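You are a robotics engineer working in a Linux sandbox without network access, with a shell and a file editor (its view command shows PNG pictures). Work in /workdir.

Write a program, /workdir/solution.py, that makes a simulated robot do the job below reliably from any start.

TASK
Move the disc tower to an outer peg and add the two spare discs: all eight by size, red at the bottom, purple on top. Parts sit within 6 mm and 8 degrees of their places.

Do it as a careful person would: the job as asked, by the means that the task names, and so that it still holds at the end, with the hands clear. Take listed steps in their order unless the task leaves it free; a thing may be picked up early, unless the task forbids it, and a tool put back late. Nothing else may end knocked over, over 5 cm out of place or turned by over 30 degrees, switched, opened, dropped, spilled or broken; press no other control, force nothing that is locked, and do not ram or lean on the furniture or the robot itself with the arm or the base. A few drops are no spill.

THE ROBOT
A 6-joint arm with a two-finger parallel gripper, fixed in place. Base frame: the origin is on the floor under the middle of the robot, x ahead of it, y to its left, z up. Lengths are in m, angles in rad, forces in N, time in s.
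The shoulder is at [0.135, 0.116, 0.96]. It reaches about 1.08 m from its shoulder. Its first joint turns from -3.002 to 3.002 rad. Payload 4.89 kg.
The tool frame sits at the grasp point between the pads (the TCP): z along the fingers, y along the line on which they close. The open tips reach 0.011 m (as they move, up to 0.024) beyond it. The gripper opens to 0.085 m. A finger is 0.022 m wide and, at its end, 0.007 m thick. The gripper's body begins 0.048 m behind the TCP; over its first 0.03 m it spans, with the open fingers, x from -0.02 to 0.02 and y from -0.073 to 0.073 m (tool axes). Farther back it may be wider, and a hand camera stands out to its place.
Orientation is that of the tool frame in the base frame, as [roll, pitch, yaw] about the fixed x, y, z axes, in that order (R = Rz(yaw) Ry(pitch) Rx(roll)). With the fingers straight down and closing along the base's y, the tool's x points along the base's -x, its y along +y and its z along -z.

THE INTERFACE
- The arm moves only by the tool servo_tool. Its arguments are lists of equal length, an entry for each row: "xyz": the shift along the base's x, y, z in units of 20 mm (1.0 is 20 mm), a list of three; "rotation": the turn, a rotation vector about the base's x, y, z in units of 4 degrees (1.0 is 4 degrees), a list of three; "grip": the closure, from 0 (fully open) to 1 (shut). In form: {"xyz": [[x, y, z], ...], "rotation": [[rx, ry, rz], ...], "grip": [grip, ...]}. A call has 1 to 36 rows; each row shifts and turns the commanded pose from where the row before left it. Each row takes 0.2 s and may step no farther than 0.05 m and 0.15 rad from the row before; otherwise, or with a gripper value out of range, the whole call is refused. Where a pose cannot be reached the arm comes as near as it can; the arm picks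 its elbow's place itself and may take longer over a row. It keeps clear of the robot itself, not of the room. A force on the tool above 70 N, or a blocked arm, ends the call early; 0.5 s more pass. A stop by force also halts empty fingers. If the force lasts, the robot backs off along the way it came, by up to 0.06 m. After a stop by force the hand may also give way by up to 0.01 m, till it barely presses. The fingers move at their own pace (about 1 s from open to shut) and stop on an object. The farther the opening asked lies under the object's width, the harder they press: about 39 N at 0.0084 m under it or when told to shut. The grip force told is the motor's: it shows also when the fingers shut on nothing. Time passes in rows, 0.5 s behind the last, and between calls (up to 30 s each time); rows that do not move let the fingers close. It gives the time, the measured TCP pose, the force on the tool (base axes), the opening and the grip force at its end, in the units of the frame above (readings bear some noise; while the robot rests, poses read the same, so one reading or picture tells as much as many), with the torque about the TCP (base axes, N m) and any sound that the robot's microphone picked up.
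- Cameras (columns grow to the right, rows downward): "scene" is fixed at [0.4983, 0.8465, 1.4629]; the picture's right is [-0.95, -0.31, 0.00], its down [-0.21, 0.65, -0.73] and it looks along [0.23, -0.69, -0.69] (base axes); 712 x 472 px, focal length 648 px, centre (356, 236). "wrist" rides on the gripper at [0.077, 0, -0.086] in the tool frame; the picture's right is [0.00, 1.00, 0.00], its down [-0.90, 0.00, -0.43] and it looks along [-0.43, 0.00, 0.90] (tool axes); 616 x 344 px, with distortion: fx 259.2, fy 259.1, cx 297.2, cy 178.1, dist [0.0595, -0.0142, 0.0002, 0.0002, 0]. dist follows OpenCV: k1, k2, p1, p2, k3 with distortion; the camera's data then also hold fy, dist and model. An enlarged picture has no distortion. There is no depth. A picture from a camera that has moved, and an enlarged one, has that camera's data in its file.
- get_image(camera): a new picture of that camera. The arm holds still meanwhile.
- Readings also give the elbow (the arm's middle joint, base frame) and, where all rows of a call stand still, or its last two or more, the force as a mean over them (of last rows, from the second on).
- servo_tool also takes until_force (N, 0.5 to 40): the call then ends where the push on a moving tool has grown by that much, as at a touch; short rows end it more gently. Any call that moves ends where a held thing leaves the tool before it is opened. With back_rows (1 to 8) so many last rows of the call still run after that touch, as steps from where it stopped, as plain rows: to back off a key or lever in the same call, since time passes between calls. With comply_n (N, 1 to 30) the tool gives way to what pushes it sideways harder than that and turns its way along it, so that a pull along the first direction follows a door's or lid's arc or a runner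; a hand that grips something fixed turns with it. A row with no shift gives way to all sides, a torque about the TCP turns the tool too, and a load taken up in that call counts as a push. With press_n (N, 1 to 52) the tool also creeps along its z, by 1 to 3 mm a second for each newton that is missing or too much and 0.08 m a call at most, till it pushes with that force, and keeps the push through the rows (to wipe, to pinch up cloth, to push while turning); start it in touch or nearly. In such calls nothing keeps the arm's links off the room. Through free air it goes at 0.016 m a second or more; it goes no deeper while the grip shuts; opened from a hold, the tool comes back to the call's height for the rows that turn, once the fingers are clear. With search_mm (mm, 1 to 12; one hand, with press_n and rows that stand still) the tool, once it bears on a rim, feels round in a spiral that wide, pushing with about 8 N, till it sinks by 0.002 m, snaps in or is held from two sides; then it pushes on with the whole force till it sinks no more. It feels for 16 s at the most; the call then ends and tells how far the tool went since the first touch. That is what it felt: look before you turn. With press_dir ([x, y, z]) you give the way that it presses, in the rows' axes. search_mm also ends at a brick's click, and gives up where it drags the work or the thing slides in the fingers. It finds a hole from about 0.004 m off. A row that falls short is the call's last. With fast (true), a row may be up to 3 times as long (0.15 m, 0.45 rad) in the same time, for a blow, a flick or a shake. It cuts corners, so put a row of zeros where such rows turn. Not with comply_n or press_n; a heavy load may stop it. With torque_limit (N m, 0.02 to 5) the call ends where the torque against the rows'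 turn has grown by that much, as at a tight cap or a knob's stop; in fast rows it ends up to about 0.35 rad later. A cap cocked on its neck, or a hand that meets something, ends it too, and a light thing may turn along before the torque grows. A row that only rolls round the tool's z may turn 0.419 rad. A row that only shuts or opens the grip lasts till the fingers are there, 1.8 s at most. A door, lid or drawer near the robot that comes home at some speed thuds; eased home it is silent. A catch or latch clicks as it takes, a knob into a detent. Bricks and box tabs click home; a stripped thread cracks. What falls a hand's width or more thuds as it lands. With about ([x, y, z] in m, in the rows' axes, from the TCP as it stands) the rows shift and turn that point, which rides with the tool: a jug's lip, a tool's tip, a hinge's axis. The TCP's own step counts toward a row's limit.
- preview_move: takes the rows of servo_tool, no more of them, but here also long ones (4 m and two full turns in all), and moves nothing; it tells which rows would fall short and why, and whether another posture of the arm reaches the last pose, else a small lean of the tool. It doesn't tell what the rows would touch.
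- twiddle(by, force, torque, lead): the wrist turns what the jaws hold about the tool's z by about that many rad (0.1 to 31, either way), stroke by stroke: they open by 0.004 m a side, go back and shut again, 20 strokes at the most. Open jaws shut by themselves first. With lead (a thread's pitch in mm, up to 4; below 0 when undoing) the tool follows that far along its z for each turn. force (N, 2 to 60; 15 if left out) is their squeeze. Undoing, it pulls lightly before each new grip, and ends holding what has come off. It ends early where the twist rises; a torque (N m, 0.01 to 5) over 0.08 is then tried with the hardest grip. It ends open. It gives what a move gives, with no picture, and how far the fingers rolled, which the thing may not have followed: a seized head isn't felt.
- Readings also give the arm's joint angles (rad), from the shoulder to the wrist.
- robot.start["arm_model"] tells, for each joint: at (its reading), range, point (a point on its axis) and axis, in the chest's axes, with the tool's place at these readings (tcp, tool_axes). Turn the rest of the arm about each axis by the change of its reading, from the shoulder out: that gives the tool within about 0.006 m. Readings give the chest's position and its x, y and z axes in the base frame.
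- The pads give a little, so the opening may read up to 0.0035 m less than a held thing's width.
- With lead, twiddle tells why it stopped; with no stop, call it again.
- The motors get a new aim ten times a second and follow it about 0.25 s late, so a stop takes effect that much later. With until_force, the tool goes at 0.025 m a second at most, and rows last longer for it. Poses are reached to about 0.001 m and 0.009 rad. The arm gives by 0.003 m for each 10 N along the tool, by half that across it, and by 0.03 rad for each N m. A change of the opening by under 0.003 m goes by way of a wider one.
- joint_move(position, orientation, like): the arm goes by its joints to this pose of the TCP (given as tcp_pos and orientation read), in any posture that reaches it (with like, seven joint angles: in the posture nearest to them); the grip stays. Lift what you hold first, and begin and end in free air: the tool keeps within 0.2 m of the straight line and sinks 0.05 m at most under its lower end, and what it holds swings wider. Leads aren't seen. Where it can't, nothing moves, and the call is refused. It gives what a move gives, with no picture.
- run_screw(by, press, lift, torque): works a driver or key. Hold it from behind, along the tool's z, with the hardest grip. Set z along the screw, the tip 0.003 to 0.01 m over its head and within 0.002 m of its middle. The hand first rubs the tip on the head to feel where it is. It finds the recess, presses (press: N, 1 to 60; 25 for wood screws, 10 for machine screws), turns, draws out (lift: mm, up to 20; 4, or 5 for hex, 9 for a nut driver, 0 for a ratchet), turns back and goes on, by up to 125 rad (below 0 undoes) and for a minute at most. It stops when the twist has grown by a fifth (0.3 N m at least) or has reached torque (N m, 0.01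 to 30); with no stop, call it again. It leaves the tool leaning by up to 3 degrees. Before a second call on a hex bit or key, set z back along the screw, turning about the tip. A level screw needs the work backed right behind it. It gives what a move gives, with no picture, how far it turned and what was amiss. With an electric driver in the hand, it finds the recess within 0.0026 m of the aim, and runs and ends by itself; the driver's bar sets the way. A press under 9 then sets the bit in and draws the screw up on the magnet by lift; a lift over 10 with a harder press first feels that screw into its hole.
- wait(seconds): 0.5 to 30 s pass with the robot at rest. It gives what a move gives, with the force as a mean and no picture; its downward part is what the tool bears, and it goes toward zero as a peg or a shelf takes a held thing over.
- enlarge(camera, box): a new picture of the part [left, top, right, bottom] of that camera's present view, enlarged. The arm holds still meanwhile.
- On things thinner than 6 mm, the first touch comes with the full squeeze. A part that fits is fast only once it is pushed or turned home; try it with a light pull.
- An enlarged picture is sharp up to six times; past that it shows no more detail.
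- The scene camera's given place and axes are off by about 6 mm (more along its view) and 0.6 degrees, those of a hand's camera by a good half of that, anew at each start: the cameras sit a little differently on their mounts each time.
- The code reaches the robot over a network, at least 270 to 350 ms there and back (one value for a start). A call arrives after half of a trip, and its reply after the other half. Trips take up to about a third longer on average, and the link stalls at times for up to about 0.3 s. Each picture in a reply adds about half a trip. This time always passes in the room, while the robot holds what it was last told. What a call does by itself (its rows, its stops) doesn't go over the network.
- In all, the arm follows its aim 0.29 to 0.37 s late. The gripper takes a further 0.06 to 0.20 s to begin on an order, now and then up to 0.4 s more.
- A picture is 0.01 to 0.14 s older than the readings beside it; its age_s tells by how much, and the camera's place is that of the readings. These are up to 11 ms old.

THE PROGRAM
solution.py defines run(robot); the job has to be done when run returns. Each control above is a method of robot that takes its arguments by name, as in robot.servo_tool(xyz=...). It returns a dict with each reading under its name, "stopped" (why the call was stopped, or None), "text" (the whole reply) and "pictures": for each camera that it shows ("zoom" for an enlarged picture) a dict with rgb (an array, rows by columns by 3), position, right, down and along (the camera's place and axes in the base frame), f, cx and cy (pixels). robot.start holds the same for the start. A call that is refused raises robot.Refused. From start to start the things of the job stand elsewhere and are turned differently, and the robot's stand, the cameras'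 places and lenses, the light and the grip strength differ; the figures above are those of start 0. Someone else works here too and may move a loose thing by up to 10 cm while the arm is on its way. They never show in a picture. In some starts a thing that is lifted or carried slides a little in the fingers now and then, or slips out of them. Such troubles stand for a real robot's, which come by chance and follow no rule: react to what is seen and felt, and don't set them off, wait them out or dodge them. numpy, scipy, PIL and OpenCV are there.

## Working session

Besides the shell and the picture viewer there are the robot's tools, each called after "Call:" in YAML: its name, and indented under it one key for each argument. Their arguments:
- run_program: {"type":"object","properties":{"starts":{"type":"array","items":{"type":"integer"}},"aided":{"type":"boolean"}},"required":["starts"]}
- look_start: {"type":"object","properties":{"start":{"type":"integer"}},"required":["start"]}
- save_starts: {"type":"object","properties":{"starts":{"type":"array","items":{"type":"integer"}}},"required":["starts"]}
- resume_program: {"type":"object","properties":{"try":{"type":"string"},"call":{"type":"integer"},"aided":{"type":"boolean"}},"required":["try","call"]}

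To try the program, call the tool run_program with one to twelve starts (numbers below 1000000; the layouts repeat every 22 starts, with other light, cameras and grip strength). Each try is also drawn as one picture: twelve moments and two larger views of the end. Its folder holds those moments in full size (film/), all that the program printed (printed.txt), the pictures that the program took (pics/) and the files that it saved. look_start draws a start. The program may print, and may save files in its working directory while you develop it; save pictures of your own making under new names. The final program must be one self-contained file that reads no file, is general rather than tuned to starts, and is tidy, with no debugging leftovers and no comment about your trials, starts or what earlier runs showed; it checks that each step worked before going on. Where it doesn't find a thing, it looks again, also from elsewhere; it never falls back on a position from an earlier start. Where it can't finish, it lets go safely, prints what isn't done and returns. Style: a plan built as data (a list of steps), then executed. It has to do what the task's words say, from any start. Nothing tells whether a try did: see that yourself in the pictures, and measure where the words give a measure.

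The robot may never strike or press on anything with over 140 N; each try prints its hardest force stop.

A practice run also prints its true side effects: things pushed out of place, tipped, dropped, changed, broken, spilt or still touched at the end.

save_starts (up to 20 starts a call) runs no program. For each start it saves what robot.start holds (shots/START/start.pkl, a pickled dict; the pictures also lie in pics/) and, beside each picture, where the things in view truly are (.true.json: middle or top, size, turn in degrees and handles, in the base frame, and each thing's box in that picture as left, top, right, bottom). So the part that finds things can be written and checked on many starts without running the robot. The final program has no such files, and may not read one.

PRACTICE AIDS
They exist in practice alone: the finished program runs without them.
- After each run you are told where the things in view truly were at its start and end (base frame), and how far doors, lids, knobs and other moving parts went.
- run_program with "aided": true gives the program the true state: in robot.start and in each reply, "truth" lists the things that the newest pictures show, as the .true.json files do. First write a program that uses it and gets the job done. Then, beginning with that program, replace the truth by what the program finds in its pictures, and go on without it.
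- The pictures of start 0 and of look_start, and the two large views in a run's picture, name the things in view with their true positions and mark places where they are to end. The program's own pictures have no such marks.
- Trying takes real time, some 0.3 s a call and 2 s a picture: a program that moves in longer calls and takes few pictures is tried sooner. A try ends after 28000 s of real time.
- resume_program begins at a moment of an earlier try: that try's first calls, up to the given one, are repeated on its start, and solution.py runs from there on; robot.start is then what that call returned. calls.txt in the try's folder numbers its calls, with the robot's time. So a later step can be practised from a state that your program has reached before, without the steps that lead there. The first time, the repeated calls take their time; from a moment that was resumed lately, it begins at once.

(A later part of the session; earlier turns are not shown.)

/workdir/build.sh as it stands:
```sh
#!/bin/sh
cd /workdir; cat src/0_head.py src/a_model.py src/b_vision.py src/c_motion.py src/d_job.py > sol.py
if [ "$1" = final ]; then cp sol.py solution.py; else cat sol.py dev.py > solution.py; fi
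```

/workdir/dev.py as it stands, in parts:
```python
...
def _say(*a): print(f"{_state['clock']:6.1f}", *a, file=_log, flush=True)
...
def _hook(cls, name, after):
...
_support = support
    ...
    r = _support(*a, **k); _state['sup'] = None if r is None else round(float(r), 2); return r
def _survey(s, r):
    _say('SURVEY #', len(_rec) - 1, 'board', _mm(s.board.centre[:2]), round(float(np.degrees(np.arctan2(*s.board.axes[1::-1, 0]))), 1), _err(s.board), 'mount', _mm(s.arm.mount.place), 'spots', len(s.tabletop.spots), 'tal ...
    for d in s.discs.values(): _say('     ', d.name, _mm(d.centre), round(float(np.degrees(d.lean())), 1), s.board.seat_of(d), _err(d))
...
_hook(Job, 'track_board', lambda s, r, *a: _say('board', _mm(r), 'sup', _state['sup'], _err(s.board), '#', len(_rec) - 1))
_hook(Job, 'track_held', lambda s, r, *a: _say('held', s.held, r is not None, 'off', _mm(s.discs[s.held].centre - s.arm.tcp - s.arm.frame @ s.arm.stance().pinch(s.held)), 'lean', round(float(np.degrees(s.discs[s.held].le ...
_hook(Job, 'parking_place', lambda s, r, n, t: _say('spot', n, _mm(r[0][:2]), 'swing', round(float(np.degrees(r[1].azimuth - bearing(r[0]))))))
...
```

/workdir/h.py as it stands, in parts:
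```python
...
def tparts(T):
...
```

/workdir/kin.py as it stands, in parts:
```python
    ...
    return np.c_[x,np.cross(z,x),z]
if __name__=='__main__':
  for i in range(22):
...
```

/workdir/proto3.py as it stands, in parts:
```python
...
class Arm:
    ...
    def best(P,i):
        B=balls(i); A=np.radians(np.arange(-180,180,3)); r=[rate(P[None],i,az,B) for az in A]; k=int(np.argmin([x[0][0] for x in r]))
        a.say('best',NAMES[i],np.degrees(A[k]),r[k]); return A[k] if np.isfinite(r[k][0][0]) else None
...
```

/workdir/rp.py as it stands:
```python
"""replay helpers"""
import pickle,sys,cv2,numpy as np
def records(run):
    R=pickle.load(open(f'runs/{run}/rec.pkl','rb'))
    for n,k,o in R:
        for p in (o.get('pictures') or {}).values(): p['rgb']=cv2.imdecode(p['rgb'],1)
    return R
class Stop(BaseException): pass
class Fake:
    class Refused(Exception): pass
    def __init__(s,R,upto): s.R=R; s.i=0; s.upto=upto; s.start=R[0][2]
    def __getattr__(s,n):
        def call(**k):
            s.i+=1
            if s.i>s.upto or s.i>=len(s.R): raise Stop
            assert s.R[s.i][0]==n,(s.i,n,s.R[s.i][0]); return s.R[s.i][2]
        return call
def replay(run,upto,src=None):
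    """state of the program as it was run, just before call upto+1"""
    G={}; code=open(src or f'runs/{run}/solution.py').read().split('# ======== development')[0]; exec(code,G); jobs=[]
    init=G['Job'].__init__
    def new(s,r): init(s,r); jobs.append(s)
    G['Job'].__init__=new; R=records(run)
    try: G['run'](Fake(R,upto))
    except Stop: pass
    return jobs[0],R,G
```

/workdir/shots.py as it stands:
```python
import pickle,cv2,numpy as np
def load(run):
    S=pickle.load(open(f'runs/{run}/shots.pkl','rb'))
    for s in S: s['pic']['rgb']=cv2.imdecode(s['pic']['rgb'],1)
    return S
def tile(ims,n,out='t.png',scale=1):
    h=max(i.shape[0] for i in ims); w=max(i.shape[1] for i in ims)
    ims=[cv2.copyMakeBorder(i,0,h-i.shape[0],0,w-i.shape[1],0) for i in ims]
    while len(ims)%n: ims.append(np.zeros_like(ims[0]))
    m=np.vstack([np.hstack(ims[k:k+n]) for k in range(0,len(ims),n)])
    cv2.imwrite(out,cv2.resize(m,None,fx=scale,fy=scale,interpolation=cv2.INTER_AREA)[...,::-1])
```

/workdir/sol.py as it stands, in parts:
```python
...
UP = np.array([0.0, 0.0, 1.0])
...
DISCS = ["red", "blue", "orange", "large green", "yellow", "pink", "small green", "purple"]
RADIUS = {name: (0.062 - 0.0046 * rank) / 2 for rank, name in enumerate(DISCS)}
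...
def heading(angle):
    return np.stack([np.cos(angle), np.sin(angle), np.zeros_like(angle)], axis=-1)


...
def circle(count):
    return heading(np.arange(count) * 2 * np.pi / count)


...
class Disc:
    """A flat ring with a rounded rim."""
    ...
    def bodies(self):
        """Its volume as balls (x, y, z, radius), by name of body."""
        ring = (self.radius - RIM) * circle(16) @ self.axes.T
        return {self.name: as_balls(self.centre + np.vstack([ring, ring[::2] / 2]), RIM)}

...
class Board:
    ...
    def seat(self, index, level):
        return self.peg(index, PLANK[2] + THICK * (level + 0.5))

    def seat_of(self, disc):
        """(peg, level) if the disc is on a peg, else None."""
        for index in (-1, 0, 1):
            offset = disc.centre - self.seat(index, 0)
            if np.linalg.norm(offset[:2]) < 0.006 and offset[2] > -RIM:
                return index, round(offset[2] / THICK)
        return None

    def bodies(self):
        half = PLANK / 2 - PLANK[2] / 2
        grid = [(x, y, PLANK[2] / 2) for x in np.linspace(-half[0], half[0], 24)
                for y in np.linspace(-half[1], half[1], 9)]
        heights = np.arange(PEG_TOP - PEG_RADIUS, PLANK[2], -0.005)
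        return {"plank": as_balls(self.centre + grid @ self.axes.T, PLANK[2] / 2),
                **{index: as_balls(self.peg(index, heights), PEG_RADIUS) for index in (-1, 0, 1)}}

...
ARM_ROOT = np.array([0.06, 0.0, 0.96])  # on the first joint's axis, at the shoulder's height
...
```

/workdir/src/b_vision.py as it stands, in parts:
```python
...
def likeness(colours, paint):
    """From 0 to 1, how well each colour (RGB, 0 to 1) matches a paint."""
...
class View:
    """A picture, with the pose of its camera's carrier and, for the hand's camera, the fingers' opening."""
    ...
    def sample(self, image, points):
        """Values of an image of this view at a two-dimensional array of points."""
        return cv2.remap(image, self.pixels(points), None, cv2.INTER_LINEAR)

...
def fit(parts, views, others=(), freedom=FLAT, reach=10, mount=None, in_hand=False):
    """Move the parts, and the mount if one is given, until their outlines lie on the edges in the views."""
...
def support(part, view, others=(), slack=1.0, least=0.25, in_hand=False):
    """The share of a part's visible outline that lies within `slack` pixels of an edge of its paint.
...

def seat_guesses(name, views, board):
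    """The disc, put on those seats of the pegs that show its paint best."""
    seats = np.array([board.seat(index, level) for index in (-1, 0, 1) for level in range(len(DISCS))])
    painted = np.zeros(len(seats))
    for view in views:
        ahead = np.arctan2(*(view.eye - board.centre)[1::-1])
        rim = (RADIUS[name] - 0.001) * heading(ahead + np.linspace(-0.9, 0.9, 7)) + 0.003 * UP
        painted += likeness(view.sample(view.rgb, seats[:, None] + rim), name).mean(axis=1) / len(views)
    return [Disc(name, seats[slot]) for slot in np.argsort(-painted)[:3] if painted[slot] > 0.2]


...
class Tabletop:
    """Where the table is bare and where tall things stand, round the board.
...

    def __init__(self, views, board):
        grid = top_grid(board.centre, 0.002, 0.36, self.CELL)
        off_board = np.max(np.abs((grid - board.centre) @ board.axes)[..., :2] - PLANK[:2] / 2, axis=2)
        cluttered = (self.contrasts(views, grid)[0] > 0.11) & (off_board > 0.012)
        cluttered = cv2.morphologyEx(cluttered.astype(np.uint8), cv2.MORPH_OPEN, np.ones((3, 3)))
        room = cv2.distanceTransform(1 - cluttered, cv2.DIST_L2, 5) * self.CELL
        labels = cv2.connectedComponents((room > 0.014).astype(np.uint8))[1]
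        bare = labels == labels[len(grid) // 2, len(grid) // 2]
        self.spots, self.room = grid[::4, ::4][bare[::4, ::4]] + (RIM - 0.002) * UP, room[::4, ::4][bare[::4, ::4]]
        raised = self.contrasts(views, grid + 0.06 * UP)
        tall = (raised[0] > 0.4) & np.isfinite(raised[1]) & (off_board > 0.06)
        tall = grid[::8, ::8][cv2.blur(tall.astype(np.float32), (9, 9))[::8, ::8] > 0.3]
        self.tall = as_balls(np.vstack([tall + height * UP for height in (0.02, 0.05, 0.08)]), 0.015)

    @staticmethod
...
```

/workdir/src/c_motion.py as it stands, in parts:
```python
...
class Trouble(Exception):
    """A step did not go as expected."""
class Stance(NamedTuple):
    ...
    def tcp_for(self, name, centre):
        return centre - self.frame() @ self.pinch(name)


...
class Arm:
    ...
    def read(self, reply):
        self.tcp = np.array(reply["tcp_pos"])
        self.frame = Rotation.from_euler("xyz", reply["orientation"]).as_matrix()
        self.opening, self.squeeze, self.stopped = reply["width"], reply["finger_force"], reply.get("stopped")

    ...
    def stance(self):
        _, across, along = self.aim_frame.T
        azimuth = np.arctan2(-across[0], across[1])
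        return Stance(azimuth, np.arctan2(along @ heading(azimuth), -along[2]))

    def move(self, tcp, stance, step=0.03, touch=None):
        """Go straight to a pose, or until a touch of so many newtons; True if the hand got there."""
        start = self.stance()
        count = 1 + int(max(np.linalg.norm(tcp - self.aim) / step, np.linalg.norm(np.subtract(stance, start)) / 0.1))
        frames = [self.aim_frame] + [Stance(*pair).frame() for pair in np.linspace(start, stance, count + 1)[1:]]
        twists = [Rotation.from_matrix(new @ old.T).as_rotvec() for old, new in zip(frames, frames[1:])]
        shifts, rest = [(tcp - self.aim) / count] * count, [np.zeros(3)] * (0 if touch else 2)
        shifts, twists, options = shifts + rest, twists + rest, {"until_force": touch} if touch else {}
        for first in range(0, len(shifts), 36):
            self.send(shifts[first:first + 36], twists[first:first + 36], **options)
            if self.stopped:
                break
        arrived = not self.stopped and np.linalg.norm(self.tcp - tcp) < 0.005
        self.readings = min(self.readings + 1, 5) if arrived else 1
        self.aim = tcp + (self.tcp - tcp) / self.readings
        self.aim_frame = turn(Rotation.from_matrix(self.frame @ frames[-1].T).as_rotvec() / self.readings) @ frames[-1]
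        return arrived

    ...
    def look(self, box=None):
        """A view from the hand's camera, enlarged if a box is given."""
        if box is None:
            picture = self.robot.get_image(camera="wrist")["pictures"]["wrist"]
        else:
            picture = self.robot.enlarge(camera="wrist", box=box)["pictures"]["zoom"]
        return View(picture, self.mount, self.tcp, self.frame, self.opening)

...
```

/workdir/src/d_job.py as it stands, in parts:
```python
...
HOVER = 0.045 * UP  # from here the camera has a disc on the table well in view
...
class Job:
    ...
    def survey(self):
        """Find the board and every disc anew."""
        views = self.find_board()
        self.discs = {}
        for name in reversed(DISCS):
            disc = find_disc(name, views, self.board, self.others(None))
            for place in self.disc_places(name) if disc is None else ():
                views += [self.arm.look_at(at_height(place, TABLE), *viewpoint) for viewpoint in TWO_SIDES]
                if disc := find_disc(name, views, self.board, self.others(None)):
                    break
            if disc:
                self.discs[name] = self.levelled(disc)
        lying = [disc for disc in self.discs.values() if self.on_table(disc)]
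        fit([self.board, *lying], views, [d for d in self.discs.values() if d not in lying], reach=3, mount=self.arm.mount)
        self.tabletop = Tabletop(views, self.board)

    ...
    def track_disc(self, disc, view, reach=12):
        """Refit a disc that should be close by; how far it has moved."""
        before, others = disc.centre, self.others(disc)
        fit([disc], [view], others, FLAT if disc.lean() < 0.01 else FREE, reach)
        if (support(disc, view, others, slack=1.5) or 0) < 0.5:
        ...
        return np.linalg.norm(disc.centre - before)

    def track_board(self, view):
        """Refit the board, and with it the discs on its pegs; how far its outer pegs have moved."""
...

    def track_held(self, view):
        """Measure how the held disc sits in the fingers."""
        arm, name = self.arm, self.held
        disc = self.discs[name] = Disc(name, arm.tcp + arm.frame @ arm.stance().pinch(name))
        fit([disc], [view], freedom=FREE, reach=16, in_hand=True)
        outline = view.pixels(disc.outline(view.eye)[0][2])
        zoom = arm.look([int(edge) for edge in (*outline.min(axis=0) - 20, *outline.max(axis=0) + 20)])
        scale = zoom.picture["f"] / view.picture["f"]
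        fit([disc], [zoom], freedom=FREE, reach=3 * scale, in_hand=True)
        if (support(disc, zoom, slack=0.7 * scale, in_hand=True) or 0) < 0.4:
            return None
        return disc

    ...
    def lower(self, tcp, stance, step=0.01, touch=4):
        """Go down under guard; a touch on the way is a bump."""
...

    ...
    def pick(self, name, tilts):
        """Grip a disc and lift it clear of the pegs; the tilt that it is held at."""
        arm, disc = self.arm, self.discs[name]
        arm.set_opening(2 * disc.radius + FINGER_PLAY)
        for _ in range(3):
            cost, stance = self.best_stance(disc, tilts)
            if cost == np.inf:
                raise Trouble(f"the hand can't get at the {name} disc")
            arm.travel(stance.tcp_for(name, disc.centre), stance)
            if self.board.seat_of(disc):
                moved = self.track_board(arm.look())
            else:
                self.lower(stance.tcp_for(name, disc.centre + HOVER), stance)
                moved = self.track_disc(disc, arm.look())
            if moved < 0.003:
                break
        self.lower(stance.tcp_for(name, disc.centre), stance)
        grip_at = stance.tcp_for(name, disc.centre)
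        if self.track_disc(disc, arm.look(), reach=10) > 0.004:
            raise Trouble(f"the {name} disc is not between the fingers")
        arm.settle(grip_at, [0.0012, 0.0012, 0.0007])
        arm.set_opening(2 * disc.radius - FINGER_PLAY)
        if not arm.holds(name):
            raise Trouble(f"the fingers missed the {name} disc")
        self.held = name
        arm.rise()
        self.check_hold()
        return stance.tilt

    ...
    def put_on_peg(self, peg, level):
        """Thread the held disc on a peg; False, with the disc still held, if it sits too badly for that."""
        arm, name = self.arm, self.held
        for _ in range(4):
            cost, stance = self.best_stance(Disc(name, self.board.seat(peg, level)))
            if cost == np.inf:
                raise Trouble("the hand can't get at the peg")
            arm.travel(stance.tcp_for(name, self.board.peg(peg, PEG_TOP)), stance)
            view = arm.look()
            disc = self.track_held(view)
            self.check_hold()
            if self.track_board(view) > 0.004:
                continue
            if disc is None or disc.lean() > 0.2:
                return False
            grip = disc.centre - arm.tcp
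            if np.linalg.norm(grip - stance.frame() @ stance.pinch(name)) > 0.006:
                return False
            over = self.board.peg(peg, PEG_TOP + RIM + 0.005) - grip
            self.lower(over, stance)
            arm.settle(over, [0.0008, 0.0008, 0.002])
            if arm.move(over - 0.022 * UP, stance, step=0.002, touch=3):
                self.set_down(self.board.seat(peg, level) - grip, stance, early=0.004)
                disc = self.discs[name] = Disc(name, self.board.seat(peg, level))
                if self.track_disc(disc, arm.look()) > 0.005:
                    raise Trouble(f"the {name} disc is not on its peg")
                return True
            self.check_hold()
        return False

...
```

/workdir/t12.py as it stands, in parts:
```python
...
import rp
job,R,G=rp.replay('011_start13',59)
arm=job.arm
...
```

View /workdir/t.png

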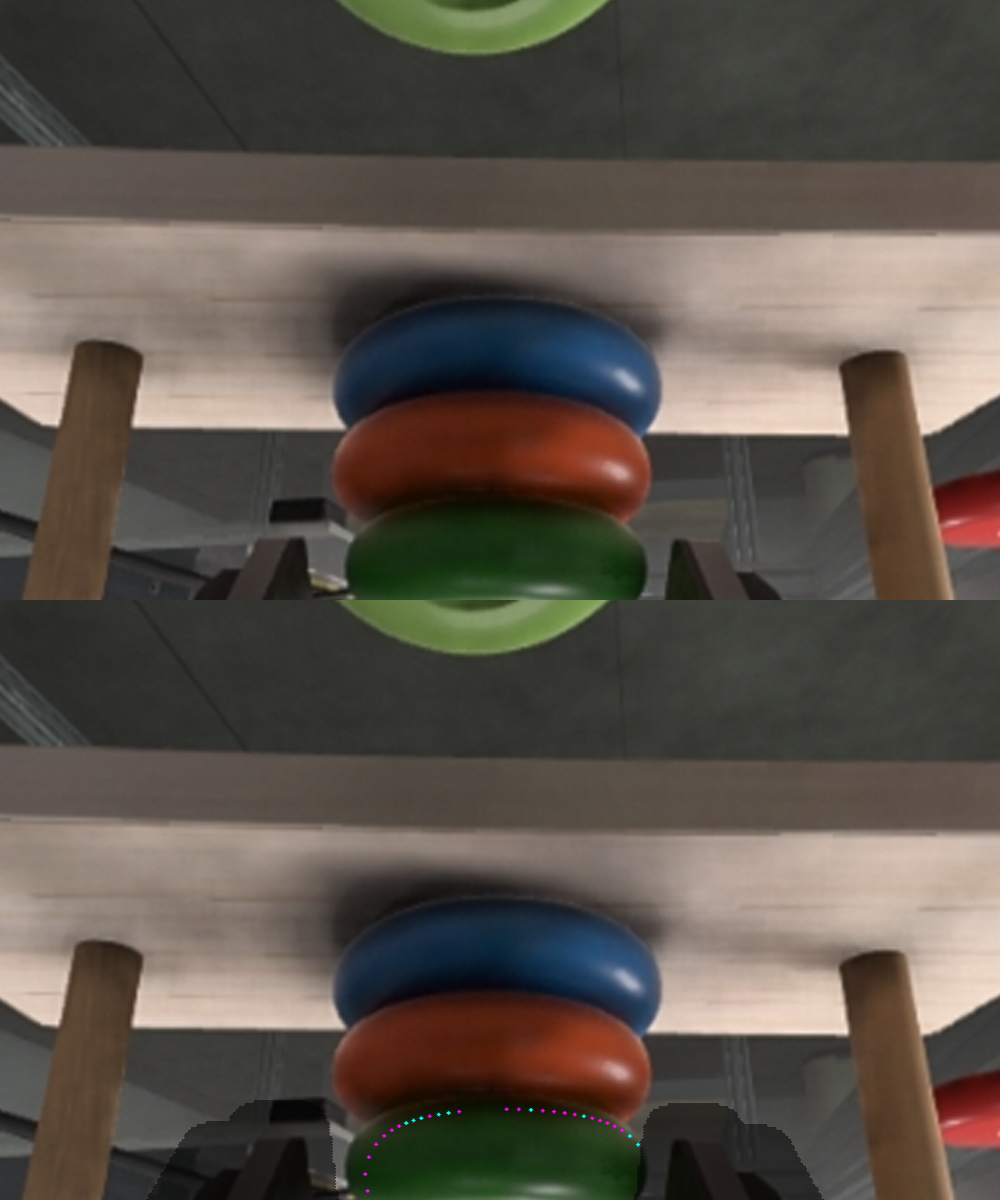

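```bash
cd /workdir; grep -n "spot\|TROUBLE\|SURVEY" runs/011_start14/log.txt | head -30 | cut -c1-200; cat > t13.py <<'E'
from h import *
import rp,sys
def topmap(job,G,k=1000):
    c=job.board.centre; im=np.zeros((760,760,3),np.uint8)
    def P(p): return (int(380-(p[1]-c[1])*k),int(380-(p[0]-c[0])*k))
    for s,r in zip(job.tabletop.spots,job.tabletop.room): g=int(min(255,40+r*4000)); cv2.circle(im,P(s),3,(g,g,g),-1)
    for b in job.tabletop.tall: cv2.circle(im,P(b),5,(0,0,255),1)
    for n,b in job.board.bodies().items():
        for q in b: cv2.circle(im,P(q),int(q[3]*k),(0,160,255) if n!='plank' else (200,100,0),1)
    for d in job.discs.values(): cv2.circle(im,P(d.centre),int(d.radius*k),(0,255,0),2)
    cv2.line(im,P(c),P(ARM_ROOT),(255,255,0),1)
    return im
if __name__=='__main__':
    job,R,G=rp.replay(sys.argv[1],int(sys.argv[2]))
    a=topmap(job,G)
    b=R[0][2]['pictures']['scene']['rgb'][...,::-1]
    b=np.vstack([b,np.zeros((760-b.shape[0],b.shape[1],3),np.uint8)])
    cv2.imwrite('t.png',np.hstack([a,b]))
E
python t13.py 011_start14 48
```

```text
6:  23.4 SURVEY # 11 board [789.7, 413.7] 32.9  err [-0.3, -0.3] truetilt 0 mount [78.6, -3.7, -86.2] spots 3621 tall 189
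22:  57.3 spot small green [805.7, 301.7] swing 15
37: 107.7 spot pink [805.7, 205.7] swing 0
52: 162.9 spot yellow [997.7, 317.7] swing -15
63: 216.3 TROUBLE track_disc the large green disc is not where it was expected # 58 sup 0.31
70: 239.5 SURVEY # 69 board [789.5, 413.8] 32.9  err [-0.5, -0.2] truetilt 0 mount [78.4, -3.6, -86.2] spots 3307 tall 204
82: 268.5 TROUBLE track_disc the large green disc is not where it was expected # 74 sup 0.34
89: 291.8 SURVEY # 85 board [789.6, 413.4] 32.9  err [-0.4, -0.6] truetilt 0 mount [78.4, -3.8, -86.3] spots 3262 tall 207
101: 321.7 TROUBLE track_disc the large green disc is not where it was expected # 90 sup 0.4
108: 344.9 SURVEY # 101 board [789.6, 413.8] 33.1  err [-0.4, -0.2] truetilt 0 mount [78.6, -4.0, -86.1] spots 3292 tall 234
120: 373.9 TROUBLE track_disc the large green disc is not where it was expected # 106 sup 0.29
127: 396.9 SURVEY # 117 board [789.6, 413.7] 32.9  err [-0.4, -0.3] truetilt 0 mount [78.8, -3.2, -86.1] spots 3320 tall 177
139: 425.6 TROUBLE track_disc the large green disc is not where it was expected # 122 sup 0.35
146: 448.8 SURVEY # 133 board [789.4, 414.0] 33.1  err [-0.6, -0.0] truetilt 0 mount [78.6, -4.0, -86.3] spots 3268 tall 183
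158: 480.6 TROUBLE track_disc the large green disc is not where it was expected # 138 sup 0.37
165: 504.1 SURVEY # 149 board [789.6, 413.9] 33.0  err [-0.4, -0.1] truetilt 0 mount [78.2, -3.8, -86.2] spots 2305 tall 201
177: 531.5 TROUBLE track_disc the large green disc is not where it was expected # 154 sup 0.29
184: 554.8 SURVEY # 165 board [789.6, 413.6] 33.0  err [-0.4, -0.4] truetilt 0 mount [78.4, -3.7, -86.4] spots 3280 tall 207
196: 582.4 TROUBLE track_disc the large green disc is not where it was expected # 170 sup 0.26
203: 605.5 SURVEY # 181 board [789.9, 413.8] 33.0  err [-0.1, -0.2] truetilt 0 mount [78.0, -4.0, -86.0] spots 3267 tall 222
215: 636.9 TROUBLE track_disc the large green disc is not where it was expected # 186 sup 0.28
222: 660.2 SURVEY # 197 board [789.4, 413.8] 33.1  err [-0.6, -0.2] truetilt 0 mount [78.9, -4.1, -86.3] spots 3292 tall 213
234: 692.0 TROUBLE track_disc the large green disc is not where it was expected # 202 sup 0.3
241: 715.4 SURVEY # 213 board [789.5, 413.4] 32.9  err [-0.5, -0.6] truetilt 0 mount [78.5, -4.0, -86.4] spots 3293 tall 189
253: 747.5 TROUBLE track_disc the large green disc is not where it was expected # 218 sup 0.34
260: 770.5 SURVEY # 229 board [789.5, 413.6] 32.9  err [-0.5, -0.4] truetilt 0 mount [78.6, -3.7, -86.4] spots 3269 tall 201
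272: 799.2 TROUBLE track_disc the large green disc is not where it was expected # 234 sup 0.26
279: 822.0 SURVEY # 245 board [789.5, 413.7] 33.1  err [-0.5, -0.3] truetilt 0 mount [78.6, -3.9, -86.2] spots 3284 tall 210
291: 851.7 TROUBLE track_disc the large green disc is not where it was expected # 250 sup 0.29
298: 874.9 SURVEY # 261 board [789.5, 413.8] 32.9  err [-0.5, -0.2] truetilt 0 mount [78.4, -3.4, -86.0] spots 3288 tall 219
```

View /workdir/t.png

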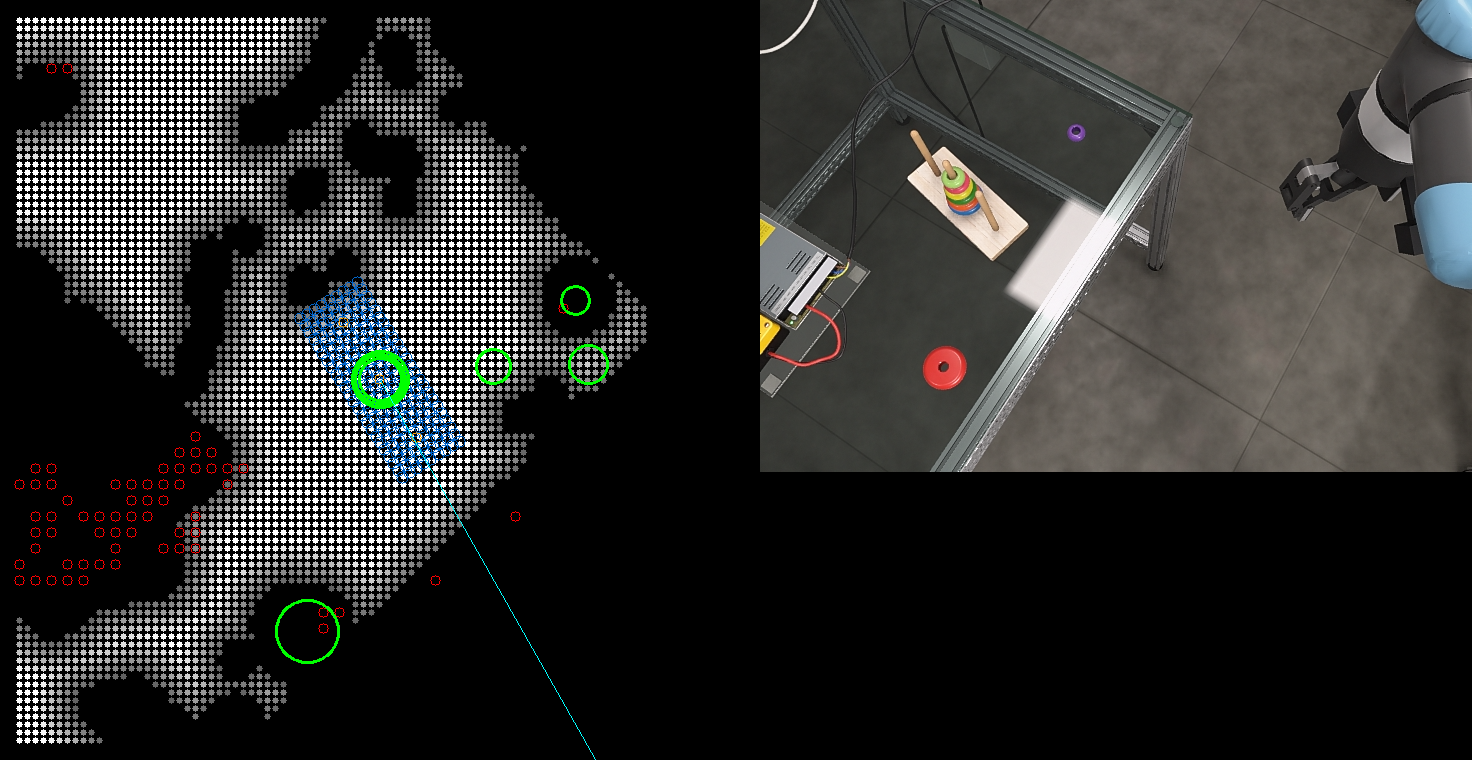

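```bash
cd /workdir; python - <<'E'
import re
def sub(f,a,b):
    s=open(f).read(); assert s.count(a)==1,(f,a,s.count(a)); open(f,'w').write(s.replace(a,b))
sub('src/b_vision.py','''def seat_guesses(name, views, board):
    """The disc, put on those seats of the pegs that show its paint best."""
    seats = np.array([board.seat(index, level) for index in (-1, 0, 1) for level in range(len(DISCS))])
    painted = np.zeros(len(seats))
    for view in views:
        ahead = np.arctan2(*(view.eye - board.centre)[1::-1])
        rim = (RADIUS[name] - 0.001) * heading(ahead + np.linspace(-0.9, 0.9, 7)) + 0.003 * UP
        painted += likeness(view.sample(view.rgb, seats[:, None] + rim), name).mean(axis=1) / len(views)
    return [Disc(name, seats[slot]) for slot in np.argsort(-painted)[:3] if painted[slot] > 0.2]
''','''def paint_share(disc, view):
    """How well the side of a level disc that faces the camera shows its paint."""
    ahead = np.arctan2(*(view.eye - disc.centre)[1::-1])
    rim = disc.centre + (disc.radius - 0.001) * heading(ahead + np.linspace(-0.9, 0.9, 7)) + 0.003 * UP
    return likeness(view.sample(view.rgb, rim[None]), disc.name).mean()


def seat_guesses(name, views, board):
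    """The disc, put on those seats of the pegs that show its paint best."""
    seated = [Disc(name, board.seat(index, level)) for index in (-1, 0, 1) for level in range(len(DISCS))]
    shares = [np.mean([paint_share(disc, view) for view in views]) for disc in seated]
    return [seated[slot] for slot in np.argsort(shares)[::-1][:3] if shares[slot] > 0.2]
''')
sub('src/b_vision.py','def __init__(self, views, board):\n        grid','def __init__(self, views, board, discs):\n        grid')
sub('src/b_vision.py','''(off_board > 0.06)
''','''(off_board > 0.06)
        for disc in discs:
            tall &= np.linalg.norm(grid - disc.centre, axis=2) > disc.radius + 0.02
''')
sub('src/c_motion.py','np.linalg.norm(self.tcp - tcp) < 0.005','np.linalg.norm(self.tcp - tcp) < 0.012')
sub('src/d_job.py','Tabletop(views, self.board)','Tabletop(views, self.board, self.discs.values())')
sub('src/d_job.py','''            if self.board.seat_of(disc):
                moved = self.track_board(arm.look())
            else:
                self.lower(stance.tcp_for(name, disc.centre + HOVER), stance)
                moved = self.track_disc(disc, arm.look())
            if moved < 0.003:
                break
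        self.lower(stance.tcp_for(name, disc.centre), stance)
        grip_at = stance.tcp_for(name, disc.centre)
        if self.track_disc(disc, arm.look(), reach=10) > 0.004:
            raise Trouble(f"the {name} disc is not between the fingers")
''','''            if not self.board.seat_of(disc):
                self.lower(stance.tcp_for(name, disc.centre + HOVER), stance)
            if self.track(disc, arm.look()) < 0.003:
                break
        grip_at = stance.tcp_for(name, disc.centre)
        self.lower(grip_at, stance)
        if self.track(disc, arm.look()) > 0.004:
            raise Trouble(f"the {name} disc is not between the fingers")
''')
sub('src/d_job.py','''    def track_held(self, view):''','''    def track(self, disc, view):
        """Refit a disc, by way of the board if it is on a peg; how far it has moved."""
        if not self.board.seat_of(disc):
            return self.track_disc(disc, view)
        before = disc.centre
        self.track_board(view)
        if paint_share(disc, view) < 0.3:
            raise Trouble(f"the {disc.name} disc is not on its peg")
        return np.linalg.norm(disc.centre - before)

    def track_held(self, view):''')
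sub('src/d_job.py','''                disc = self.discs[name] = Disc(name, self.board.seat(peg, level))
                if self.track_disc(disc, arm.look()) > 0.005:
                    raise Trouble(f"the {name} disc is not on its peg")
''','''                self.discs[name] = Disc(name, self.board.seat(peg, level))
                self.track(self.discs[name], arm.look())
''')
sub('dev.py','''_hook(Job, 'track_held',''','''_hook(Job, 'track', lambda s, r, d, v: s.board.seat_of(d) and _say('share', d.name, round(float(paint_share(d, v)), 2)))
_hook(Job, 'track_held',''')
sub('dev.py','''def _survey(s, r):''','''_find = find_disc
def find_disc(name, views, board, others):
    d = _find(name, views, board, others)
    _say('   find', name, None if d is None else ([None if (m := _support(d, v, others)) is None else round(float(m), 2) for v in views], 'share', [round(float(paint_share(d, v)), 2) for v in views]))
    return d
def _survey(s, r):''')
E
./build.sh; cat > t14.py <<'E'
# check board tracking and paint share at all close looks of earlier runs
from h import *
import rp,sys
for run in ['011_start3','011_start5','011_start13','011_start14']:
    R=rp.records(run); lines=open(f'runs/{run}/log.txt').read().split('\n')
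    job,_,G=rp.replay(run,12); mount=job.arm.mount
    out=[]
    for l in lines[:400]:
        if (' disc ' in l or 'TROUBLE track_disc' in l) and '#' in l:
            i=int(l.split('#')[1].split()[0]); o=R[i][2]; p=R[i-1][2]
            T={t['name']:t for t in o['truth']}; P=tparts(T)
            name=[n for n in DISCS if n in l and (n+' ' in l)][0]
            if 'board' not in P or name not in P or not P['board'].seat_of(P[name]): continue
            v=View(o['pictures']['wrist'],mount,np.array(p['tcp_pos']),Rotation.from_euler('xyz',p['orientation']).as_matrix(),p['width'])
            b=P.pop('board'); c=b.centre; fit([b],[v],list(P.values()),reach=12)
            out.append((name,i,round(float(support(b,v,list(P.values()),slack=1.5) or 0),2),np.round((b.centre-c)[:2]*1e3,1).tolist(),round(float(paint_share(P[name],v)),2)))
    print(run); [print('  ',*o) for o in out[:16]]
E
python t14.py
```

```text
011_start3
   small green 16 1.0 [-0.1, 0.2] 1.0
   pink 31 0.98 [0.1, 0.5] 1.0
   yellow 46 0.99 [0.0, 0.3] 1.0
   large green 60 0.98 [0.8, 0.9] 0.94
   orange 74 0.97 [0.5, 0.9] 1.0
   blue 89 0.86 [0.9, 0.7] 1.0
   red 118 0.91 [0.8, -0.3] 1.0
   blue 138 0.97 [0.9, -0.6] 1.0
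   orange 158 0.8 [0.7, -1.0] 1.0
   large green 178 0.81 [0.7, -0.9] 0.94
   yellow 198 0.85 [0.3, -0.7] 1.0
   pink 218 0.94 [0.3, -0.3] 1.0
   small green 240 1.0 [0.1, -0.3] 1.0
   purple 259 1.0 [-0.1, 0.1] 1.0
011_start5
   small green 16 0.96 [-0.6, -0.3] 1.0
   pink 30 0.98 [-0.8, -0.5] 0.94
   yellow 45 0.98 [-0.7, -0.4] 1.0
   large green 60 0.96 [-0.3, -0.5] 1.0
   orange 75 0.88 [0.0, -0.3] 0.95
   blue 89 0.82 [-0.3, -0.6] 1.0
   red 116 0.8 [-0.4, -0.6] 1.0
   blue 134 0.94 [-0.2, -0.7] 1.0
   orange 154 0.96 [-0.4, -0.1] 1.0
   large green 173 0.97 [-0.1, -0.1] 1.0
   yellow 191 0.99 [-0.9, 0.2] 0.92
   pink 210 0.99 [-0.5, 0.0] 0.94
   small green 228 0.96 [-1.0, -0.1] 1.0
   purple 247 0.97 [-0.4, -0.5] 1.0
011_start13
   small green 16 0.96 [0.2, -0.9] 1.0
   pink 31 0.91 [0.4, -0.9] 1.0
   yellow 45 0.92 [0.6, -1.0] 1.0
   large green 60 0.84 [-0.1, -0.7] 1.0
   large green 76 0.83 [0.1, -0.4] 1.0
   large green 96 0.85 [0.1, -0.3] 1.0
   large green 112 0.86 [0.2, -0.3] 1.0
   large green 128 0.9 [-0.0, -0.5] 1.0
   large green 144 0.8 [-0.0, -0.6] 1.0
   large green 160 0.86 [-0.0, -0.4] 1.0
   large green 176 0.87 [-0.0, -0.6] 1.0
   large green 192 0.84 [0.3, -0.8] 1.0
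   large green 208 0.92 [0.1, -0.3] 1.0
   large green 224 0.81 [0.1, -0.6] 1.0
   large green 240 0.82 [0.1, -0.6] 1.0
011_start14
   small green 16 0.98 [-0.0, -0.3] 1.0
   pink 30 0.93 [0.0, -0.2] 1.0
   yellow 44 0.93 [-0.2, -0.3] 1.0
   large green 58 0.9 [-0.2, -0.3] 1.0
   large green 74 0.91 [-0.4, -0.0] 1.0
   large green 90 0.88 [0.1, -0.2] 1.0
   large green 106 0.87 [-0.1, -0.3] 1.0
   large green 122 0.9 [-0.2, -0.3] 0.98
   large green 138 0.83 [-0.3, -0.3] 1.0
   large green 154 0.85 [-0.3, -0.3] 0.96
   large green 170 0.86 [-0.1, -0.2] 1.0
   large green 186 0.9 [-0.2, -0.2] 1.0
   large green 202 0.87 [-0.2, -0.2] 1.0
   large green 218 0.87 [-0.1, -0.2] 1.0
   large green 234 0.86 [-0.1, -0.2] 1.0
   large green 250 0.81 [-0.4, -0.3] 1.0
```

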